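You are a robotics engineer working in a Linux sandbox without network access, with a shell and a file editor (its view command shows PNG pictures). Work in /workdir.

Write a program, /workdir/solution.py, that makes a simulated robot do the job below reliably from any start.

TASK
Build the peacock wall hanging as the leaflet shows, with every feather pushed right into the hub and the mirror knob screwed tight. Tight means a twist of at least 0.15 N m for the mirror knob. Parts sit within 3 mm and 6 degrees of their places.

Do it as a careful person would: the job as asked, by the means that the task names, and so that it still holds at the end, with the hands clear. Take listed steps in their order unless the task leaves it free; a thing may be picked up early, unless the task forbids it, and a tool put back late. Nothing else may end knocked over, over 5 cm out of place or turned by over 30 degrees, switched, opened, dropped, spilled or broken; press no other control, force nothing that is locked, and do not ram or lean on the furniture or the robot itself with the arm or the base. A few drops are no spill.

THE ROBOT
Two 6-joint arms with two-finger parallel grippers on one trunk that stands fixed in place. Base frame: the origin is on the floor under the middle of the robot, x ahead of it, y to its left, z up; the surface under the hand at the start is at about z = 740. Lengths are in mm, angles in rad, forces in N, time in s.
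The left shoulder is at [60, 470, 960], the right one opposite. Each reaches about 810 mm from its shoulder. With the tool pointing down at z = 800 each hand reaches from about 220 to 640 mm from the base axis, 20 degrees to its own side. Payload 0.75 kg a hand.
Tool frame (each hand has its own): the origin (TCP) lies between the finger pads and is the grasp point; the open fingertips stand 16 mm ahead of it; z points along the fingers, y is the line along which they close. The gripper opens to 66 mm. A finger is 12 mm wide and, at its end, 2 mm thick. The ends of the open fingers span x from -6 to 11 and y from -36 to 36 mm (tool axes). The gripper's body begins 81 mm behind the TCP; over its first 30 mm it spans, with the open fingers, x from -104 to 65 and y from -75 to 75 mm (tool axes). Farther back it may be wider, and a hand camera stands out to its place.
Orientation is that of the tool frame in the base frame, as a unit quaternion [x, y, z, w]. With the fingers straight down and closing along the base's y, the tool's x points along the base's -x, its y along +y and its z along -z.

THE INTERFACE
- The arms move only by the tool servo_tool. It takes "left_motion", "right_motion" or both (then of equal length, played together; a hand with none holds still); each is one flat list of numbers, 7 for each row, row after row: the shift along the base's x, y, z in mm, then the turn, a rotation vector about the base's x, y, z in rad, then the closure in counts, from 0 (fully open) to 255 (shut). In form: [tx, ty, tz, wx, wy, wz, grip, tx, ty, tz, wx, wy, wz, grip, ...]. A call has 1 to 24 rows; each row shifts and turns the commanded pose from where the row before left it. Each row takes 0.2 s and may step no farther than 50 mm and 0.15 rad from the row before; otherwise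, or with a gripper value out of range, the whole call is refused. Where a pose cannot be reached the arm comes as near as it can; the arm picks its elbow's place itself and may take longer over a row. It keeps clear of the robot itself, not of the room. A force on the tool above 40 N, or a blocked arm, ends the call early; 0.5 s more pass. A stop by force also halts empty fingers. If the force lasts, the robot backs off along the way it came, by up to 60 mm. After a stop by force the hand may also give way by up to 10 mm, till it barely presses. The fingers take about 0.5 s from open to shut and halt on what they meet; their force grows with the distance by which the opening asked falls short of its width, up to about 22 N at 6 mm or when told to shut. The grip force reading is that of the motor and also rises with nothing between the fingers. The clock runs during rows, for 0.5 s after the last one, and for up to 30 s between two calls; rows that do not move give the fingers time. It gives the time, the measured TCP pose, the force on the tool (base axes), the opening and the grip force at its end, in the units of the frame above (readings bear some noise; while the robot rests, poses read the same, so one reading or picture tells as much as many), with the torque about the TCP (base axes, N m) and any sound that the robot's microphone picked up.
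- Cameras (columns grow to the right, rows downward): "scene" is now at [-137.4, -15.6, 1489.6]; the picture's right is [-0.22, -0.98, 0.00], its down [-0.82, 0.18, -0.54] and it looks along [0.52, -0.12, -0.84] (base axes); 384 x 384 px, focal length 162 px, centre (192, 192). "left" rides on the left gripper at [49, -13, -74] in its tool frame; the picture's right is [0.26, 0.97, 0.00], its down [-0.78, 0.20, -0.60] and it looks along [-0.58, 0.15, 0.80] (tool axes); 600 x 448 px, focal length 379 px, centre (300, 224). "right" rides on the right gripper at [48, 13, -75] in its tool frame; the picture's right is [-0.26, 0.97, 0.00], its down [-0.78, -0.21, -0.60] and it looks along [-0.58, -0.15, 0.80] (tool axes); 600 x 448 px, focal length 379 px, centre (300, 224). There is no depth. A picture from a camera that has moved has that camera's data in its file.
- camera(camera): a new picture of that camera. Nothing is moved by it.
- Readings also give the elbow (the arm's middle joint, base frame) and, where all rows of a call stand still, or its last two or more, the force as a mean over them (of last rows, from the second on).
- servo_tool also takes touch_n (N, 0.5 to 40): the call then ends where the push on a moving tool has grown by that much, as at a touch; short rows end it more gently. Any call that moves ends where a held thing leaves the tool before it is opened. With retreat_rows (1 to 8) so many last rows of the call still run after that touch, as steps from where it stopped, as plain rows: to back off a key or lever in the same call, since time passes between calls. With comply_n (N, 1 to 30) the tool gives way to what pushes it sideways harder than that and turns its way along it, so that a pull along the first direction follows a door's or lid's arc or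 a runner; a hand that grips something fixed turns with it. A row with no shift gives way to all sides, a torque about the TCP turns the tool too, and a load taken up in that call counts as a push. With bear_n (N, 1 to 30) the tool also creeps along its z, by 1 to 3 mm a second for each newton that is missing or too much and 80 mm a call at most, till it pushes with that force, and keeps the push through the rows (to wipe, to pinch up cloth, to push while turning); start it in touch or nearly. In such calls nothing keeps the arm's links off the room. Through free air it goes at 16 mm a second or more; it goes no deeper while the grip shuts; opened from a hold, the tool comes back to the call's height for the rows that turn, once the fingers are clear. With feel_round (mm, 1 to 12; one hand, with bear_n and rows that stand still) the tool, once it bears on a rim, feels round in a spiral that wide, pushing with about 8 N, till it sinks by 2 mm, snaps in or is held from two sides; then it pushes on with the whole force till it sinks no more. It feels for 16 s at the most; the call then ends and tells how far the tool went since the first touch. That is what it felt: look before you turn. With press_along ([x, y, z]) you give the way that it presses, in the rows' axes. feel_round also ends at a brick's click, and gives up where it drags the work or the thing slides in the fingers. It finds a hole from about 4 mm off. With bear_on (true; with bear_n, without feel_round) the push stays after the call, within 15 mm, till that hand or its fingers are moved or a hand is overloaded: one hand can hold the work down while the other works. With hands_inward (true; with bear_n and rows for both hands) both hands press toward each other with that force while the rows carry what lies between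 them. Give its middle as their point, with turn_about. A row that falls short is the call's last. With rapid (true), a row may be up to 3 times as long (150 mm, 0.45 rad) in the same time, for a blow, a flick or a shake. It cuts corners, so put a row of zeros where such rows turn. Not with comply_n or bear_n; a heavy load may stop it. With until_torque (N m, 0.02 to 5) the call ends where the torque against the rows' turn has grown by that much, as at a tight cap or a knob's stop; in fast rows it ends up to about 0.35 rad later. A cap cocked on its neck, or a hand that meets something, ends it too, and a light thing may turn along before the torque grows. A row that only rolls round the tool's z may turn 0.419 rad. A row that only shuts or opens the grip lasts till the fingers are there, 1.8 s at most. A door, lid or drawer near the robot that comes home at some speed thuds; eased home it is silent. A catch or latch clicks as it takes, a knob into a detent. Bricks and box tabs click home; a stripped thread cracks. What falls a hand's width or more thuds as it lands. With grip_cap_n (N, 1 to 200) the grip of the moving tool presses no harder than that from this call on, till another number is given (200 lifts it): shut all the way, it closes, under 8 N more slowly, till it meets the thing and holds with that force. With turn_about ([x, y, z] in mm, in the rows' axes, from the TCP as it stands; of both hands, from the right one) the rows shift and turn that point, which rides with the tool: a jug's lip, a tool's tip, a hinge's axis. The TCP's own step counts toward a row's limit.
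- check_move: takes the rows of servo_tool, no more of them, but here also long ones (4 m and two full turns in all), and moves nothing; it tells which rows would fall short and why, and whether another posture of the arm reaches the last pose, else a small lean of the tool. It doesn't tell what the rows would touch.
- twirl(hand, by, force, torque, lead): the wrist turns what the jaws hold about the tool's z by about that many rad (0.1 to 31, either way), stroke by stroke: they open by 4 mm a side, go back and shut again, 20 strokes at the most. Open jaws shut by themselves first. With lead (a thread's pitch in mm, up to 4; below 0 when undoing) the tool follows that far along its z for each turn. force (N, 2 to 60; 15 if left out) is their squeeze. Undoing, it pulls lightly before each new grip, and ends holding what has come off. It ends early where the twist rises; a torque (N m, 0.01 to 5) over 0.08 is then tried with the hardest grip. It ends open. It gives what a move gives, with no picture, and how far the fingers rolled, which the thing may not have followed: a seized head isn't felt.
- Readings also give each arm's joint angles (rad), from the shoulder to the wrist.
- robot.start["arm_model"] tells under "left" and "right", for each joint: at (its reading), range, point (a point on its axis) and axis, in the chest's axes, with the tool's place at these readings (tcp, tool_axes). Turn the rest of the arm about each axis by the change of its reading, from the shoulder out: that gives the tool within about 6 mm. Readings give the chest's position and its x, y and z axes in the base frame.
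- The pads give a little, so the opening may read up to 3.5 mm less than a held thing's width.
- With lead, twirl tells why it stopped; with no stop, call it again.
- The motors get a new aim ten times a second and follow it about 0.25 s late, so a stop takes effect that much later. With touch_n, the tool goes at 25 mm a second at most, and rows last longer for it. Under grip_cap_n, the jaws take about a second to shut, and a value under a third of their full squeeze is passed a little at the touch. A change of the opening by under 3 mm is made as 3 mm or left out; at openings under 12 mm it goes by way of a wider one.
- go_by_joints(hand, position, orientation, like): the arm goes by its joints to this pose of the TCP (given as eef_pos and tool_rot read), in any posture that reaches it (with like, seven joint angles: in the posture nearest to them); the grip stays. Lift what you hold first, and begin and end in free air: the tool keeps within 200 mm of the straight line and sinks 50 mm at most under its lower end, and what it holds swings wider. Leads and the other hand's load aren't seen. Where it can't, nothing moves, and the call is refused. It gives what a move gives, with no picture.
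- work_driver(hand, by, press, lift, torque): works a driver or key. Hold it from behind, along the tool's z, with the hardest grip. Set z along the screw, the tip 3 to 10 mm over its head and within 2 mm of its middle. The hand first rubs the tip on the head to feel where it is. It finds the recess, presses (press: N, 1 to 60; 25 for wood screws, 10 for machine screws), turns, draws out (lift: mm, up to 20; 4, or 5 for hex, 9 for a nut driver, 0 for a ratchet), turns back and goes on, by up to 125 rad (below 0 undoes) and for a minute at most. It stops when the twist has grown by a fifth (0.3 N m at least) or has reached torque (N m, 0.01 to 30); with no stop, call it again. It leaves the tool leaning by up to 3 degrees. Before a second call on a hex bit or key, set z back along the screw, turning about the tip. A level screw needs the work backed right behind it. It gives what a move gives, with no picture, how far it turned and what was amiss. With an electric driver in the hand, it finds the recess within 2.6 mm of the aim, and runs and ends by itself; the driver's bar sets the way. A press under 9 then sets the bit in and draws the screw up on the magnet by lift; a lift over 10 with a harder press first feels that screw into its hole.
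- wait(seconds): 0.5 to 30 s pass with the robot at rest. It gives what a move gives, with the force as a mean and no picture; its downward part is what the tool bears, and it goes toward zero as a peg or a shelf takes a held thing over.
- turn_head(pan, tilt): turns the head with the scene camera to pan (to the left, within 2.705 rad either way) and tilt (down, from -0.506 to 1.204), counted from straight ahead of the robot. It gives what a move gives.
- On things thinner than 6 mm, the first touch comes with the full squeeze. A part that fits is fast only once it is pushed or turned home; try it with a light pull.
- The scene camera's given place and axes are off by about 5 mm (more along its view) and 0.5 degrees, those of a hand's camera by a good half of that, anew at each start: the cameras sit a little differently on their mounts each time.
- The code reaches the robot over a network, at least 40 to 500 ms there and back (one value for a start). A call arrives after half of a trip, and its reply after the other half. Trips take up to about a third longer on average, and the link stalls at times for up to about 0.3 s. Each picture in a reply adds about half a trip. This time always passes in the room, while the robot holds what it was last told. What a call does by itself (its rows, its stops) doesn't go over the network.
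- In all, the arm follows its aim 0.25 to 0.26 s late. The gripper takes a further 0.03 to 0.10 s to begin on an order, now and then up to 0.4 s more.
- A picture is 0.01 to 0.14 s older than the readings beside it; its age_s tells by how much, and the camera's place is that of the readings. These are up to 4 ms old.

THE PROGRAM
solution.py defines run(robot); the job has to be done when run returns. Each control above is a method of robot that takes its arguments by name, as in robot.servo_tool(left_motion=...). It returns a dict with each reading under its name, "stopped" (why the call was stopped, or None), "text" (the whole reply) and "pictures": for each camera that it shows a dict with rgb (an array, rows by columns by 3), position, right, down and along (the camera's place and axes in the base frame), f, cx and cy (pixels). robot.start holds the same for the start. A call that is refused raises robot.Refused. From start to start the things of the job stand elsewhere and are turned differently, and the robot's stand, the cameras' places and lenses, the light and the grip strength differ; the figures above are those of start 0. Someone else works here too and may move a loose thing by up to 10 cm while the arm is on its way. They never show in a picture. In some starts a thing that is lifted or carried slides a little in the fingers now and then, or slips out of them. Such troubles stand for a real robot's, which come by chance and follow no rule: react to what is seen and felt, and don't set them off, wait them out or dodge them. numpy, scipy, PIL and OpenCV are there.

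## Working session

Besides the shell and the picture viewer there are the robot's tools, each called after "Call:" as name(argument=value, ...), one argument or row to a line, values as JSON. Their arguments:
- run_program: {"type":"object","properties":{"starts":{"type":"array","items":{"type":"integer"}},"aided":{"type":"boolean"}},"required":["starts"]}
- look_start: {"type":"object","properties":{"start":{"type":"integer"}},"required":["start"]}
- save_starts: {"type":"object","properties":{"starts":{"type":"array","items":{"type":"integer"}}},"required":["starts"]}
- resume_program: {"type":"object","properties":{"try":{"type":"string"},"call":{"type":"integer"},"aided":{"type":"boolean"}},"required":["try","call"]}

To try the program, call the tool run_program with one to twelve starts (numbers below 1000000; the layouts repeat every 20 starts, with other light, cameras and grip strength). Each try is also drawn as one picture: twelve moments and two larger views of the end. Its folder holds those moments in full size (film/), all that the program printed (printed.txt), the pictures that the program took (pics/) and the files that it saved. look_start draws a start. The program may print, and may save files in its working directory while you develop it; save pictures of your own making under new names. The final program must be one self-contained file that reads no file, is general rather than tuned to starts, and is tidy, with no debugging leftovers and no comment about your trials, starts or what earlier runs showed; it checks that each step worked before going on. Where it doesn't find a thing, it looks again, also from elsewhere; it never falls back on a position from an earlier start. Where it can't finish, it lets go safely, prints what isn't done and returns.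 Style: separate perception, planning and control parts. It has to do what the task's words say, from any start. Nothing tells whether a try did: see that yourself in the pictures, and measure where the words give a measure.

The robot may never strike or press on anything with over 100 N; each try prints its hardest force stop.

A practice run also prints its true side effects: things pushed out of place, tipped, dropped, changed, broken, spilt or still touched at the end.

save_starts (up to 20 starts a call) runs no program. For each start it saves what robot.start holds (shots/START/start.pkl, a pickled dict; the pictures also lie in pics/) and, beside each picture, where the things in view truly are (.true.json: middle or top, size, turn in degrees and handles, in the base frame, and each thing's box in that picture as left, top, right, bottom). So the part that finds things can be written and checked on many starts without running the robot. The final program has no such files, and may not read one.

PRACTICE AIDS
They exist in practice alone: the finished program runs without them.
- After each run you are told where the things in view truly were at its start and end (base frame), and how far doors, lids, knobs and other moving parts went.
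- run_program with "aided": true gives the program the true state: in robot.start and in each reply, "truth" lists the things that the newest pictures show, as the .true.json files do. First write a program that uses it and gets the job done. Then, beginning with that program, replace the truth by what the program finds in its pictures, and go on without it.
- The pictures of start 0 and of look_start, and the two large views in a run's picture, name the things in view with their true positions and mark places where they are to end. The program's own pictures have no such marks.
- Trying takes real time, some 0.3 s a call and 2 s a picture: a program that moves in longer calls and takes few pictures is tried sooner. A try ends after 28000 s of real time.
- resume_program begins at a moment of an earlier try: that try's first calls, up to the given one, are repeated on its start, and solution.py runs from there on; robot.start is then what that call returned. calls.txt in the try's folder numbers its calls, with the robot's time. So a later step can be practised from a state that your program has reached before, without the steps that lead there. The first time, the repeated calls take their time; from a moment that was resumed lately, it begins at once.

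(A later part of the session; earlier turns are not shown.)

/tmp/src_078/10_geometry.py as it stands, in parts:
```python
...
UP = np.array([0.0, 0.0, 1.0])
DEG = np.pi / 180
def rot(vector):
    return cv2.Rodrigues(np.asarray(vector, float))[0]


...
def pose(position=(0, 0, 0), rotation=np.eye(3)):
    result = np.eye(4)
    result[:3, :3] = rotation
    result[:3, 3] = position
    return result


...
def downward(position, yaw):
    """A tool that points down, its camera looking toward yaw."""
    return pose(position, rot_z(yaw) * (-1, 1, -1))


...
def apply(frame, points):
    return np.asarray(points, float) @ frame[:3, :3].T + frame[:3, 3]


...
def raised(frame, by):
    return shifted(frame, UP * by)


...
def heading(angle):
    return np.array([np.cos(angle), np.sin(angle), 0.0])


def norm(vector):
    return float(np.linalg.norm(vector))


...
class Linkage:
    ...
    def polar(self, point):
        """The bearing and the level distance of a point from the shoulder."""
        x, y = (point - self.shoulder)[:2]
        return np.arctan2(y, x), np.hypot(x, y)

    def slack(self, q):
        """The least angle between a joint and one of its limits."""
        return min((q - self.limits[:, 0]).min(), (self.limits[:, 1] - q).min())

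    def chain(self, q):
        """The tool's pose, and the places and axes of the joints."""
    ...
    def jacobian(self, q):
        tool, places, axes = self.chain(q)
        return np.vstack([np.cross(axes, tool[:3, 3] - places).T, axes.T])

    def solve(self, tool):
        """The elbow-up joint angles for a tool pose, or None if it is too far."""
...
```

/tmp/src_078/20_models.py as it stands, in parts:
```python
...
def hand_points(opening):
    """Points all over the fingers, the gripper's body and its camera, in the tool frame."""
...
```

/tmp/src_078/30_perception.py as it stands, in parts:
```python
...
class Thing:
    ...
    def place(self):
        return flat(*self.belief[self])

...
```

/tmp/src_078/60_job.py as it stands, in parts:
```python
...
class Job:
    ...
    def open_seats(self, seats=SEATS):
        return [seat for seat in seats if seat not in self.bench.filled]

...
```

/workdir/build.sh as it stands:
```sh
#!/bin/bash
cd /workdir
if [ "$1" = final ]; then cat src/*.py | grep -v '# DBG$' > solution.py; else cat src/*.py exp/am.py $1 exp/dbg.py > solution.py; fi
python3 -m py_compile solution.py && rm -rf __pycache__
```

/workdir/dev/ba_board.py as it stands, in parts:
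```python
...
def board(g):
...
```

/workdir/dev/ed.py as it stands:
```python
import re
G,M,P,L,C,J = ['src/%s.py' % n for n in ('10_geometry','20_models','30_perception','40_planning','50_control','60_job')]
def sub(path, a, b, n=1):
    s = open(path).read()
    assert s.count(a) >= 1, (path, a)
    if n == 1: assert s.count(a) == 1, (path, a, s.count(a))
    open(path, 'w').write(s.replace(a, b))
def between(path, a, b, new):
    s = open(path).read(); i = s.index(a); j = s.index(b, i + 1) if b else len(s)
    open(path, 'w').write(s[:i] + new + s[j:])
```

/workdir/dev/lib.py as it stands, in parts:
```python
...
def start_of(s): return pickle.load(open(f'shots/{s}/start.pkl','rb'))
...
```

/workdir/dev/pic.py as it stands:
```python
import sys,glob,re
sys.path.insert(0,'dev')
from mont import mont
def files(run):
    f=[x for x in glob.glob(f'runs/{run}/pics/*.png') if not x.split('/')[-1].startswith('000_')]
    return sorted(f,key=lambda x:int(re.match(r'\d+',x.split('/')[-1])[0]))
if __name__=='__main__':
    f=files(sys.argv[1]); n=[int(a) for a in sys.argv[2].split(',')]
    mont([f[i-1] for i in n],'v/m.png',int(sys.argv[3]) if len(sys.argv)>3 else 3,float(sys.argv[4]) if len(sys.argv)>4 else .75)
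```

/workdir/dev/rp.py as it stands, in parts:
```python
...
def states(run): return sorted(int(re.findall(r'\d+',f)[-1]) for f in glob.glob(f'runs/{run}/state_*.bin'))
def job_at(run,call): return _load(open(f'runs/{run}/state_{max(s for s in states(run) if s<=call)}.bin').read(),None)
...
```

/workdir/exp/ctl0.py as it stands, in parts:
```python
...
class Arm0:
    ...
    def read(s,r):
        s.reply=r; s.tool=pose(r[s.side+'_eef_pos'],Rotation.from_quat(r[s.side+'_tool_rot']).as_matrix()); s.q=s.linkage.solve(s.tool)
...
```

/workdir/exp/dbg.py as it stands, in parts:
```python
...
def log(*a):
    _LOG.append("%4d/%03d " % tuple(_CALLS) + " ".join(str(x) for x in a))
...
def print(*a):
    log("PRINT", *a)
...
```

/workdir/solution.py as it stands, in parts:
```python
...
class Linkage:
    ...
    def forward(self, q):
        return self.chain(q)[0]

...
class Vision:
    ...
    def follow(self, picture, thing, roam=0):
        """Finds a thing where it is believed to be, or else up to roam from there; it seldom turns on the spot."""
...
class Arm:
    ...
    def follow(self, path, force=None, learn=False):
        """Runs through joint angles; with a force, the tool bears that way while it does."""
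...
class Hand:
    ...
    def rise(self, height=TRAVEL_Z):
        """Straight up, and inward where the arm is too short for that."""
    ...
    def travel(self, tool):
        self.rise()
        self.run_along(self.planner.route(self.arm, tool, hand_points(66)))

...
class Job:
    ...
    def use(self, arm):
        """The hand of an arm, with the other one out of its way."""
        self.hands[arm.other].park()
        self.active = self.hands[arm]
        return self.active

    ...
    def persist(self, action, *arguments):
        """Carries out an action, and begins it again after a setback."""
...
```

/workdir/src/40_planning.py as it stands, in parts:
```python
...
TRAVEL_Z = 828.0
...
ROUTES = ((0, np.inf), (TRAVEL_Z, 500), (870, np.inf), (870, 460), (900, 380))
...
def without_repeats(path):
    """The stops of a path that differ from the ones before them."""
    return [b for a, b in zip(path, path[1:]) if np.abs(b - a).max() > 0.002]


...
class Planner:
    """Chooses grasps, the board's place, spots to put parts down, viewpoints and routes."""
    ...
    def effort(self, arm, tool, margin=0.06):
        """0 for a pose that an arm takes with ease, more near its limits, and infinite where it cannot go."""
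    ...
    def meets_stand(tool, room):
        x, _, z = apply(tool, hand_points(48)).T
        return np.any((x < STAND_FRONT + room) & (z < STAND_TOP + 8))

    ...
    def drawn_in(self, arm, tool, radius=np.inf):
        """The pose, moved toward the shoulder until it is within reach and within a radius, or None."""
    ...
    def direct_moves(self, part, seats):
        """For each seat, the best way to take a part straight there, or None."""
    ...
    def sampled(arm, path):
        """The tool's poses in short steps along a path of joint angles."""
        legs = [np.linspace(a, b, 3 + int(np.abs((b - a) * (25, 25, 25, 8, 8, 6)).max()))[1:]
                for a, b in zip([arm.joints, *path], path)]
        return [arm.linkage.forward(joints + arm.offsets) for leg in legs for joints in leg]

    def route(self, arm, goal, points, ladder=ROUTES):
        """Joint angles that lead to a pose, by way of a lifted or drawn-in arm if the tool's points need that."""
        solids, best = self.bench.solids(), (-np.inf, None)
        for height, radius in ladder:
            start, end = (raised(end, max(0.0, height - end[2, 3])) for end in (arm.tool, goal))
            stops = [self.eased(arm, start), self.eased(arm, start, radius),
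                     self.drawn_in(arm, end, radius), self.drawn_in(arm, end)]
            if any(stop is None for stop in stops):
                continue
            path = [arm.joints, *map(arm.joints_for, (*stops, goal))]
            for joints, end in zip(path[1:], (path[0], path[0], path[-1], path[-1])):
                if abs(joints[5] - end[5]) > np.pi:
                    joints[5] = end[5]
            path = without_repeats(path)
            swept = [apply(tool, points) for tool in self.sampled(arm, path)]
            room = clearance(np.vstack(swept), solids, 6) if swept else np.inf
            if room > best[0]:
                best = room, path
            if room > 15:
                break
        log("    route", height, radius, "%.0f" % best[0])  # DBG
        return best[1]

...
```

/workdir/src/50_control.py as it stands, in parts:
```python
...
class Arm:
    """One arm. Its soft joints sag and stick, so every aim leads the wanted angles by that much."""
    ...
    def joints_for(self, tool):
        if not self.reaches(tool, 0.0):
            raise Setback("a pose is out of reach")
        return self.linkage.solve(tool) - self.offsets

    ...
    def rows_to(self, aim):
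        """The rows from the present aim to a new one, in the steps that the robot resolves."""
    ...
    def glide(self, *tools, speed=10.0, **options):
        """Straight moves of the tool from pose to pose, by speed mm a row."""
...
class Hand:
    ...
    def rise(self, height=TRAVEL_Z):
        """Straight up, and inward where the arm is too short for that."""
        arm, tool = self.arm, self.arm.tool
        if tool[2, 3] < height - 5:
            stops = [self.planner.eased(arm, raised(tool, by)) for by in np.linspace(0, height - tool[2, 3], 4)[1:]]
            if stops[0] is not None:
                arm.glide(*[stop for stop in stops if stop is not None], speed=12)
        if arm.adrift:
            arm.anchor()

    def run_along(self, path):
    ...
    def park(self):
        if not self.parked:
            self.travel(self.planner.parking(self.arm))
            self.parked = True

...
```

```bash
cd /workdir && cat > /tmp/t2.py <<'E'
exec(open('dev/rp.py').read())
run='077_start13056'
job=job_at(run,10**6)
rng=np.random.default_rng(0)
from collections import Counter
res=Counter(); worst=[]
class R: Refused=KeyError
def fake_send(self,aims):
    for aim in aims:
        self.rows_to(aim)
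def fake_follow(self,path,force=None,learn=False):
    self.trace+=Planner.sampled(self,path); self.joints=path[-1].copy(); self.aim=self.joints
Arm.follow=fake_follow
def trial(arm,q,tag):
    hand=job.hands[arm]; arm.joints=q.copy(); arm.aim=q.copy(); arm.adrift=False; arm.trace=[]; hand.parked=False
    t0=arm.tool; low0=apply(t0,hand_points(66))[:,2].min()
    try:
        hand.park()
        low=min(apply(t,hand_points(66))[:,2].min() for t in arm.trace)
        early=[t for t in arm.trace if apply(t,hand_points(66))[:,2].min()<low0+25]
        side=max([np.linalg.norm((apply(t,hand_points(66))-apply(t0,hand_points(66)))[hand_points(66)[:,2]>-5,:2],axis=1).max() for t in early] or [0])
        res[tag,'ok']+=1; worst.append((round(low-low0,1),round(side,1),np.round(q,2).tolist()))
        return low-low0,side
    except Setback as e:
        res[tag,str(e)]+=1
        if res[tag,str(e)]<5: print(tag,e,np.round(q,2),t0[:3,3].round())
arms=list(job.hands)
print(trial(arms[1],np.array([1.05,0.83,1.48,-1.34,0.18,-1.66]),'14016'))
n=0
while n<400:
    arm=arms[n%2]; s=1 if arm.side=='left' else -1
    pos=np.array([rng.uniform(280,600),s*rng.uniform(-100,330),rng.uniform(755,800)])
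    a=rng.uniform(0,2*np.pi); lean=rng.uniform(0,55)*DEG
    t=pose(pos,rot(heading(a)*lean)@downward(pos,rng.uniform(0,2*np.pi))[:3,:3])
    q=arm.linkage.solve(t)
    if q is None: continue
    q=q-arm.offsets
    if arm.linkage.slack(q)<0 or apply(t,hand_points(66))[:,2].min()<742: continue
    ok=job.planner.effort(arm,t,0.0)<np.inf
    if ok and rng.random()>0.1: continue
    n+=1
    trial(arm,q,'easy' if ok else 'awkward')
print(res)
print(sorted(worst)[:6]); print(sorted(worst,key=lambda w:-w[1])[:8])
E
time python3 /tmp/t2.py
```

```text
(np.float64(2.248490068505589), np.float64(1.6317258138150539))
awkward the wrist would have to swing round [ 0.53  0.13  2.62 -2.49  0.06  1.53] [ 328. -318.  795.]
awkward the wrist would have to swing round [0.96 0.58 1.99 2.43 0.23 2.15] [320.  24. 781.]
awkward the wrist would have to swing round [ 0.76  0.44  2.33 -2.52  0.45  0.61] [401. 207. 787.]
awkward the wrist would have to swing round [ 0.71  0.41  2.34 -2.49  0.36 -0.59] [404. 225. 786.]
awkward a pose is out of reach [0.9  0.54 2.07 1.97 0.37 2.26] [303. -49. 780.]
awkward a pose is out of reach [0.18 0.65 1.86 1.92 0.41 2.58] [569. 289. 785.]
awkward a pose is out of reach [ 0.69  0.54  2.03 -2.05  0.32 -1.56] [481. 189. 795.]
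awkward a pose is out of reach [0.74 0.51 1.99 1.5  0.09 1.88] [ 417. -115.  792.]
Counter({('awkward', 'ok'): 173, ('easy', 'ok'): 167, ('awkward', 'the wrist would have to swing round'): 43, ('awkward', 'a pose is out of reach'): 17, ('14016', 'ok'): 1})
[(np.float64(0.4), np.float64(11.8), [1.11, 0.51, 2.19, -1.65, 0.46, -1.14]), (np.float64(0.6), np.float64(4.8), [1.0, 0.77, 1.66, 2.11, 0.28, -2.37]), (np.float64(0.6), np.float64(5.8), [0.75, 0.82, 1.57, -2.08, 0.26, 2.42]), (np.float64(0.7), np.float64(5.5), [0.28, 0.48, 2.25, 2.05, 0.38, 0.7]), (np.float64(0.7), np.float64(8.5), [1.06, 0.65, 1.84, -2.02, 0.27, 1.04]), (np.float64(0.7), np.float64(12.9), [0.58, 0.56, 2.09, -2.23, 0.4, 1.6])]
[(np.float64(2.3), np.float64(82.6), [0.78, 0.55, 1.98, 2.13, 0.19, 1.21]), (np.float64(1.0), np.float64(71.1), [1.32, 0.94, 1.15, -0.67, 1.09, -2.98]), (np.float64(0.8), np.float64(18.8), [1.27, 0.7, 1.76, -0.71, 1.3, -1.78]), (np.float64(0.7), np.float64(17.8), [0.38, 0.26, 2.69, 2.29, 0.61, -1.07]), (np.float64(1.0), np.float64(15.9), [1.34, 0.56, 2.14, -1.38, 0.93, 1.03]), (np.float64(1.1), np.float64(14.7), [0.55, 0.51, 2.26, -2.22, 0.56, 1.49]), (np.float64(4.6), np.float64(14.6), [0.65, 0.35, 2.59, -2.37, 0.61, 0.52]), (np.float64(0.8), np.float64(13.1), [0.24, 0.4, 2.53, 2.27, 0.73, -2.29])]
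real	0m9.593s
user	0m9.671s
sys	0m0.060s
```

```bash
cd /workdir && cp /tmp/src_078/*.py src/ && cat > /tmp/e2.py <<'E'
exec(open('dev/ed.py').read())
sub(L, '''    def route(self, arm, goal, points, ladder=ROUTES):''', '''    def untwisting(self, arm):
        """Joint angles that lift the tool with the wrist kept as it is and then point it down, or None."""
        linkage, path = arm.linkage, [arm.joints]
        for _ in range(25):
            under_wrist = linkage.chain(path[-1])[1][3] - linkage.hand * UP
            if under_wrist[2] > TRAVEL_Z + 15:
                break
            step = np.linalg.lstsq(linkage.jacobian(path[-1])[:3, :3], 12 * UP, rcond=0.1)[0]
            path.append(path[-1] + np.r_[step, 0, 0, 0])
        plain = self.drawn_in(arm, downward(under_wrist, linkage.polar(under_wrist)[0]), 450)
        return None if plain is None else without_repeats([*path, arm.joints_for(plain)])

    def route(self, arm, goal, points, ladder=ROUTES):''')
sub(C, '''        """Straight up, and inward where the arm is too short for that."""
        arm, tool = self.arm, self.arm.tool
        if tool[2, 3] < height - 5:
            stops = [self.planner.drawn_in(arm, raised(tool, by)) for by in np.linspace(0, height - tool[2, 3], 4)[1:]]
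            if stops[0] is not None:
                arm.glide(*[stop for stop in stops if stop is not None], speed=12)
''', '''        """Straight up, and inward where the arm is too short for that; a wrist near its limits is set free."""
        arm, tool = self.arm, self.arm.tool
        lift = max(height - tool[2, 3], 0)
        stops = [self.planner.drawn_in(arm, raised(tool, by)) for by in np.linspace(0, lift, 4)]
        if any(stop is None for stop in stops):
            log("RETRY untwist", arm.side, arm.joints, [stop is None for stop in stops])  # DBG
            self.run_along(self.planner.untwisting(arm))
        elif lift > 5:
            arm.glide(*stops[1:], speed=12)
''')
E
python3 /tmp/e2.py; sed -i 's/while n<400/while n<1500/' /tmp/t2.py; time python3 /tmp/t2.py
cat > /tmp/t3.py <<'E'
exec(open('dev/rp.py').read())
res=Counter()
for run in sorted(d for d in os.listdir('runs') if d[:3] in ('073','077')):
    ss=states(run)
    for c in ss[2::4]:
        job=job_at(run,c); pl=job.planner; b=job.bench
        if b.board is None: continue
        seats=job.open_seats()
        for part in b.loose:
            if part.tumbled: continue
            for mv in pl.direct_moves(part,seats):
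                if not mv: continue
                for tag,t,lift in (('pick',mv.tool,26),('pick2',mv.tool,TRAVEL_Z-mv.tool[2,3]),('seat',b.board.place@mv.seat.place@mv.grasp.frame,None)):
                    lift=lift or max(TRAVEL_Z-t[2,3],40)
                    k=tuple(pl.drawn_in(mv.arm,raised(t,by)) is None for by in np.linspace(0,lift,4))
                    res[tag,k]+=1
print(res)
for s in range(20):
    S=start_of(s)
    class Rb: start=S
    arms=[Arm(Rb,side) for side in ('left','right')]
    class B: leaflet=None
    print([Planner(B,arms).drawn_in(a,a.tool) is None for a in arms],end='')
E
time python3 /tmp/t3.py
```

```text
(np.float64(5.095111261545981), np.float64(0.5516815874020178))
awkward there is no way to a pose [ 0.53  0.13  2.62 -2.49  0.06  1.53] [ 328. -318.  795.]
awkward there is no way to a pose [ 1.16  0.49  2.13 -1.75  0.3   0.59] [290. -75. 777.]
awkward there is no way to a pose [ 0.99  0.29  2.56 -1.36  0.56  1.21] [ 291. -304.  776.]
awkward there is no way to a pose [ 0.92  0.45  2.3  -1.83  0.69 -0.96] [ 395. -226.  799.]
Counter({('awkward', 'ok'): 649, ('easy', 'ok'): 611, ('awkward', 'there is no way to a pose'): 240, ('14016', 'ok'): 1})
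[(np.float64(2.8), np.float64(15.0), [0.92, 0.82, 1.51, 1.38, 0.78, 3.05]), (np.float64(2.9), np.float64(2.9), [0.46, 0.38, 2.51, 2.54, 0.64, 0.98]), (np.float64(2.9), np.float64(3.4), [0.3, 0.43, 2.55, 2.12, 0.86, 1.31]), (np.float64(3.0), np.float64(0.0), [0.35, 0.98, 0.88, -0.07, 1.27, -0.08]), (np.float64(3.0), np.float64(0.0), [0.47, 0.44, 1.92, 0.16, 0.72, -0.22]), (np.float64(3.0), np.float64(0.0), [0.51, 0.73, 1.54, 0.63, 1.23, 2.45])]
[(np.float64(2.8), np.float64(15.0), [0.92, 0.82, 1.51, 1.38, 0.78, 3.05]), (np.float64(3.2), np.float64(8.7), [0.96, 0.92, 1.03, -0.29, 1.1, -3.05]), (np.float64(2.9), np.float64(3.4), [0.3, 0.43, 2.55, 2.12, 0.86, 1.31]), (np.float64(2.9), np.float64(2.9), [0.46, 0.38, 2.51, 2.54, 0.64, 0.98]), (np.float64(4.1), np.float64(2.7), [1.15, 0.59, 2.02, -0.78, 1.2, 1.42]), (np.float64(4.1), np.float64(2.7), [0.86, 0.61, 1.99, -0.36, 1.3, -2.34]), (np.float64(4.2), np.float64(2.6), [0.97, 0.32, 2.3, -0.72, 0.81, -2.1]), (np.float64(3.9), np.float64(2.6), [0.41, 0.39, 2.56, 2.24, 0.75, -1.42])]
Counter({('pick', (False, False, False, False)): 1081, ('pick2', (False, False, False, False)): 1081, ('seat', (False, False, False, False)): 1081})
[False, False][False, False][False, False][False, False][False, False][False, False][False, False][False, False][False, False][False, False][False, False][False, False][False, False][False, False][False, False][False, False][False, False][False, False][False, False][False, False]
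real	0m18.663s
user	0m18.694s
sys	0m0.092s

real	0m34.719s
user	0m34.810s
sys	0m0.036s
```

```bash
cd /workdir && grep -n "STAND_" src/20_models.py; cat > /tmp/t4.py <<'E'
exec(open('dev/rp.py').read())
job=job_at('077_start13056',10**6); arm=list(job.hands)[1]; linkage=arm.linkage
for q in ([1.16,0.49,2.13,-1.75,0.3,0.59],[0.99,0.29,2.56,-1.36,0.56,1.21]):
    path=[np.array(q)]
    for _ in range(25):
        under_wrist = linkage.chain(path[-1])[1][3] - linkage.hand * UP
        if under_wrist[2] > TRAVEL_Z + 15: break
        step = np.linalg.lstsq(linkage.jacobian(path[-1])[:3, :3], 12 * UP, rcond=0.1)[0]
        path.append(path[-1] + np.r_[step, 0, 0, 0])
    t=downward(under_wrist, linkage.polar(under_wrist)[0])
    print(len(path),path[-1],under_wrist,linkage.solve(t), job.planner.meets_stand(t,10), np.linalg.svd(linkage.jacobian(path[-1])[:3, :3])[1])
E
python3 /tmp/t4.py
```

```text
13:STAND_FRONT = 178.0
14:STAND_HALF_WIDTH = 700.0
15:STAND_TOP = 825.0
313:    shape.add_solid(rectangle(150, STAND_HALF_WIDTH) + (STAND_FRONT - 150, 0), 0, STAND_TOP)
13 [ 1.16  0.09  2.25 -1.75  0.3   0.59] [ 180.29 -193.86  845.38] [1.16 0.09 2.25 0.   0.8  0.  ] True [629.94 448.57 211.56]
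12 [ 0.99 -0.37  2.75 -1.36  0.56  1.21] [ 144.19 -341.67  843.55] [ 0.99 -0.37  2.75  0.    0.76 -0.  ] True [523.69 266.12 133.42]
```

```bash
cd /workdir && sed -i 's/if under_wrist\[2\] > TRAVEL_Z + 15:/if under_wrist[2] > STAND_TOP + 40:/' src/40_planning.py && python3 /tmp/t2.py && ./build.sh final && cp solution.py /tmp/cand_079.py && cat > /tmp/tail.py <<'E'


def run(robot):
    job = Job(robot)
    job.persist(job.survey)
    arm = list(job.hands)[1]
    hand = job.use(arm)
    for q in ([1.05, 0.83, 1.48, -1.34, 0.18, -1.66], [0.9, 0.54, 2.07, 1.97, 0.37, 2.26], [0.92, 0.82, 1.51, 0.9, 0.6, 3.03]):
        q = np.array(q) - (0, 0.14, 0, 0, 0, 0)
        hand.travel(downward(np.r_[arm.linkage.forward(q)[:2, 3], 900], arm.linkage.polar(arm.linkage.forward(q)[:3, 3])[0]))
        arm.follow([q - (0, 0.15, 0, 0, 0, 0), q])
        print("at", arm.joints.round(2), arm.tool[:3, 3].round())
        hand.rise(arm.tool[2, 3] + 40)
        print("risen", arm.joints.round(2), arm.tool[:3, 3].round())
        hand.parked = False
        hand.park()
        print("parked", arm.joints.round(2), arm.tool[:3, 3].round())
E
cat /tmp/tail.py >> solution.py
```

```text
(np.float64(5.095111261545981), np.float64(0.5516815874020178))
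awkward there is no way to a pose [ 0.58  0.36  2.81  2.97  0.81 -1.07] [288. 276. 781.]
awkward there is no way to a pose [ 0.94  0.57  2.86 -2.6   1.11 -2.92] [ 283. -315.  763.]
awkward there is no way to a pose [ 0.67  0.37  2.75 -2.71  0.8   0.92] [ 337. -320.  781.]
Counter({('awkward', 'ok'): 886, ('easy', 'ok'): 611, ('awkward', 'there is no way to a pose'): 3, ('14016', 'ok'): 1})
[(np.float64(2.5), np.float64(2.9), [0.68, 0.28, 2.73, -2.58, 0.61, 0.1]), (np.float64(2.7), np.float64(4.0), [0.87, 0.31, 2.77, -2.75, 0.69, 0.69]), (np.float64(2.8), np.float64(2.7), [0.88, 0.36, 2.58, -2.08, 0.66, -0.09]), (np.float64(2.8), np.float64(3.1), [0.6, 0.37, 2.7, -2.8, 0.84, 0.46]), (np.float64(2.8), np.float64(15.0), [0.92, 0.82, 1.51, 1.38, 0.78, 3.05]), (np.float64(2.9), np.float64(1.3), [0.74, 0.45, 2.55, -2.98, 0.62, -0.02])]
[(np.float64(2.8), np.float64(15.0), [0.92, 0.82, 1.51, 1.38, 0.78, 3.05]), (np.float64(3.2), np.float64(8.7), [0.96, 0.92, 1.03, -0.29, 1.1, -3.05]), (np.float64(2.7), np.float64(4.0), [0.87, 0.31, 2.77, -2.75, 0.69, 0.69]), (np.float64(4.2), np.float64(3.9), [1.15, 0.42, 2.46, -1.08, 0.97, -1.75]), (np.float64(4.2), np.float64(3.8), [1.11, 0.35, 2.79, -1.96, 0.88, 1.94]), (np.float64(4.2), np.float64(3.6), [1.19, 0.48, 2.61, -1.54, 0.93, -1.7]), (np.float64(2.9), np.float64(3.4), [0.3, 0.43, 2.55, 2.12, 0.86, 1.31]), (np.float64(3.0), np.float64(3.2), [0.65, 0.35, 2.59, -2.37, 0.61, 0.52])]
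```

Call:
run_program(
  starts=[14016],
  aided=true,
)

```text
start 14016: the program crashed; ended at 8 s after 8 calls; force stops 0; side effects: none; picture: runs/079_start14016/film.png
truly, at the start (base frame, mm): peacock board middle [504.0, 96.0, 766.0], turned 170.0 degrees; long feather middle [379.0, 388.0, 750.0], turned -90.0 degrees; short feather middle [395.0, -176.0, 750.0], turned 3.0 degrees; long feather middle [437.0, 388.0, 750.0], turned -90.0 degrees; short feather middle [398.0, -231.0, 750.0], turned 3.0 degrees; long feather middle [495.0, 387.0, 750.0], turned -90.0 degrees; short feather middle [401.0, -287.0, 750.0], turned 3.0 degrees; long feather middle [553.0, 387.0, 750.0], turned -90.0 degrees; short feather middle [405.0, -343.0, 750.0], turned 3.0 degrees; long feather middle [704.0, 461.0, 745.0], turned -130.0 degrees; peacock wing middle [513.0, -243.0, 750.0], turned 122.0 degrees; peacock wing middle [596.0, -201.0, 750.0], turned -87.0 degrees; peacock body middle [580.0, -316.0, 750.0], turned -87.0 degrees; long feather tray middle [495.0, 387.0, 746.0], turned -90.0 degrees; peacock piece tray middle [500.0, -254.0, 746.0], turned -87.0 degrees
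truly, at the end (base frame, mm): peacock board middle [504.0, 96.0, 766.0], turned 170.0 degrees; long feather middle [379.0, 388.0, 750.0], turned -90.0 degrees; short feather middle [395.0, -176.0, 750.0], turned 3.0 degrees; long feather middle [437.0, 388.0, 750.0], turned -90.0 degrees; short feather middle [398.0, -231.0, 750.0], turned 3.0 degrees; long feather middle [495.0, 387.0, 750.0], turned -90.0 degrees; short feather middle [401.0, -287.0, 750.0], turned 3.0 degrees; long feather middle [553.0, 387.0, 750.0], turned -90.0 degrees; short feather middle [405.0, -343.0, 750.0], turned 3.0 degrees; long feather middle [704.0, 461.0, 745.0], turned -130.0 degrees; peacock wing middle [513.0, -243.0, 750.0], turned 122.0 degrees; peacock wing middle [596.0, -201.0, 750.0], turned -87.0 degrees; peacock body middle [580.0, -316.0, 750.0], turned -87.0 degrees; long feather tray middle [495.0, 387.0, 746.0], turned -90.0 degrees; peacock piece tray middle [500.0, -254.0, 746.0], turned -87.0 degrees
Traceback (most recent call last):
  File "solution.py", line 2871, in run
    hand.travel(downward(np.r_[arm.linkage.forward(q)[:2, 3], 900], arm.linkage.polar(arm.linkage.forward(q)[:3, 3])[0]))
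    ~~~~~~~~~~~^^^^^^^^^^^^^^^^^^^^^^^^^^^^^^^^^^^^^^^^^^^^^^^^^^^^^^^^^^^^^^^^^^^^^^^^^^^^^^^^^^^^^^^^^^^^^^^^^^^^^^^^^^
  File "solution.py", line 2207, in travel
    self.run_along(self.planner.route(self.arm, tool, hand_points(66)))
                   ~~~~~~~~~~~~~~~~~~^^^^^^^^^^^^^^^^^^^^^^^^^^^^^^^^^
  File "solution.py", line 1990, in route
    path = [arm.joints, *map(arm.joints_for, (*stops, goal))]
           ^^^^^^^^^^^^^^^^^^^^^^^^^^^^^^^^^^^^^^^^^^^^^^^^^^
  File "solution.py", line 2070, in joints_for
    raise Setback("a pose is out of reach")
<run_path>.Setback: a pose is out of reach
```

```bash
cd /workdir && cp /tmp/cand_079.py solution.py && sed -i 's/hand.travel(downward(\(.*\)))$/hand.travel(hand.within_reach(downward(\1)))/' /tmp/tail.py && grep travel /tmp/tail.py && cat /tmp/tail.py >> solution.py && python3 -m py_compile solution.py && rm -rf __pycache__
```

```text
        hand.travel(hand.within_reach(downward(np.r_[arm.linkage.forward(q)[:2, 3], 900], arm.linkage.polar(arm.linkage.forward(q)[:3, 3])[0])))
```

Call:
run_program(
  starts=[14016],
  aided=true,
)

```text
start 14016: the program ran to its end; ended at 74 s after 26 calls; force stops 0; side effects: none; picture: runs/080_start14016/film.png
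truly, at the start (base frame, mm): peacock board middle [504.0, 96.0, 766.0], turned 170.0 degrees; long feather middle [379.0, 388.0, 750.0], turned -90.0 degrees; short feather middle [395.0, -176.0, 750.0], turned 3.0 degrees; long feather middle [437.0, 388.0, 750.0], turned -90.0 degrees; short feather middle [398.0, -231.0, 750.0], turned 3.0 degrees; long feather middle [495.0, 387.0, 750.0], turned -90.0 degrees; short feather middle [401.0, -287.0, 750.0], turned 3.0 degrees; long feather middle [553.0, 387.0, 750.0], turned -90.0 degrees; short feather middle [405.0, -343.0, 750.0], turned 3.0 degrees; long feather middle [704.0, 461.0, 745.0], turned -130.0 degrees; peacock wing middle [513.0, -243.0, 750.0], turned 122.0 degrees; peacock wing middle [596.0, -201.0, 750.0], turned -87.0 degrees; peacock body middle [580.0, -316.0, 750.0], turned -87.0 degrees; long feather tray middle [495.0, 387.0, 746.0], turned -90.0 degrees; peacock piece tray middle [500.0, -254.0, 746.0], turned -87.0 degrees
truly, at the end (base frame, mm): peacock board middle [504.0, 96.0, 766.0], turned 170.0 degrees; long feather middle [379.0, 388.0, 750.0], turned -90.0 degrees; short feather middle [395.0, -176.0, 750.0], turned 3.0 degrees; long feather middle [437.0, 388.0, 750.0], turned -90.0 degrees; short feather middle [398.0, -231.0, 750.0], turned 3.0 degrees; long feather middle [495.0, 387.0, 750.0], turned -90.0 degrees; short feather middle [401.0, -287.0, 750.0], turned 3.0 degrees; long feather middle [553.0, 387.0, 750.0], turned -90.0 degrees; short feather middle [405.0, -343.0, 750.0], turned 3.0 degrees; long feather middle [704.0, 461.0, 745.0], turned -130.0 degrees; peacock wing middle [513.0, -243.0, 750.0], turned 122.0 degrees; peacock wing middle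 [596.0, -201.0, 750.0], turned -87.0 degrees; peacock body middle [580.0, -316.0, 750.0], turned -87.0 degrees; long feather tray middle [495.0, 387.0, 746.0], turned -90.0 degrees; peacock piece tray middle [500.0, -254.0, 746.0], turned -87.0 degrees
at [ 1.05  0.69  1.49 -1.34  0.18 -1.66] [407.  70. 865.]
risen [ 1.05  0.45  1.61  0.    1.09 -0.  ] [282. -79. 866.]
parked [-0.   -0.4   2.31 -0.    1.23  0.01] [ 279. -470.  959.]
at [0.9  0.4  2.07 1.97 0.37 2.26] [316. -41. 848.]
risen [ 0.9   0.1   2.12  0.    0.92 -0.  ] [ 266. -212.  873.]
parked [ 0.   -0.41  2.32 -0.    1.23  0.  ] [ 278. -470.  960.]
at [0.92 0.68 1.51 0.91 0.6  3.02] [337.  39. 826.]
risen [0.92 0.53 1.65 0.88 0.61 3.06] [320.  14. 865.]
parked [ 0.   -0.4   2.31  0.    1.24  0.  ] [ 279. -469.  959.]
```

```bash
cd /workdir && ./build.sh final && cmp solution.py /tmp/cand_079.py && diff /tmp/final_078.py solution.py; awk 'length>120' solution.py | wc -l; grep -nE "log\(|DBG|open\(|truth|pickle" solution.py; python3 -m pyflakes solution.py 2>&1 | head; rm -rf /tmp/src_081; cp -r src /tmp/src_081; cp solution.py /tmp/final_081.py; ls runs | grep -c start150
```

```text
1969a1970,1981
>     def untwisting(self, arm):
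>         """Joint angles that lift the tool with the wrist kept as it is and then point it down, or None."""
>         linkage, path = arm.linkage, [arm.joints]
>         for _ in range(25):
>             under_wrist = linkage.chain(path[-1])[1][3] - linkage.hand * UP
>             if under_wrist[2] > STAND_TOP + 40:
>                 break
>             step = np.linalg.lstsq(linkage.jacobian(path[-1])[:3, :3], 12 * UP, rcond=0.1)[0]
>             path.append(path[-1] + np.r_[step, 0, 0, 0])
>         plain = self.drawn_in(arm, downward(under_wrist, linkage.polar(under_wrist)[0]), 450)
>         return None if plain is None else without_repeats([*path, arm.joints_for(plain)])
> 
2173c2185
<         """Straight up, and inward where the arm is too short for that."""
---
>         """Straight up, and inward where the arm is too short for that; a wrist near its limits is set free."""
2175,2178c2187,2192
<         if tool[2, 3] < height - 5:
<             stops = [self.planner.drawn_in(arm, raised(tool, by)) for by in np.linspace(0, height - tool[2, 3], 4)[1:]]
<             if stops[0] is not None:
<                 arm.glide(*[stop for stop in stops if stop is not None], speed=12)
---
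>         lift = max(height - tool[2, 3], 0)
>         stops = [self.planner.drawn_in(arm, raised(tool, by)) for by in np.linspace(0, lift, 4)]
>         if any(stop is None for stop in stops):
>             self.run_along(self.planner.untwisting(arm))
>         elif lift > 5:
>             arm.glide(*stops[1:], speed=12)
0
308:        edges["contrast"] = strength * np.log(np.add(COLOURS[right], 12.0) / np.add(COLOURS[left], 12.0))
675:                        for values in (profile, np.log(profile + 12)))
763:    logs = np.log(np.asarray(rgb, np.float32) + 12)
977:        logs = np.log(self.view.rgb[np.abs(self.y[:, 0]) < 620] + 12.0)
python3.13: No module named pyflakes
0
```

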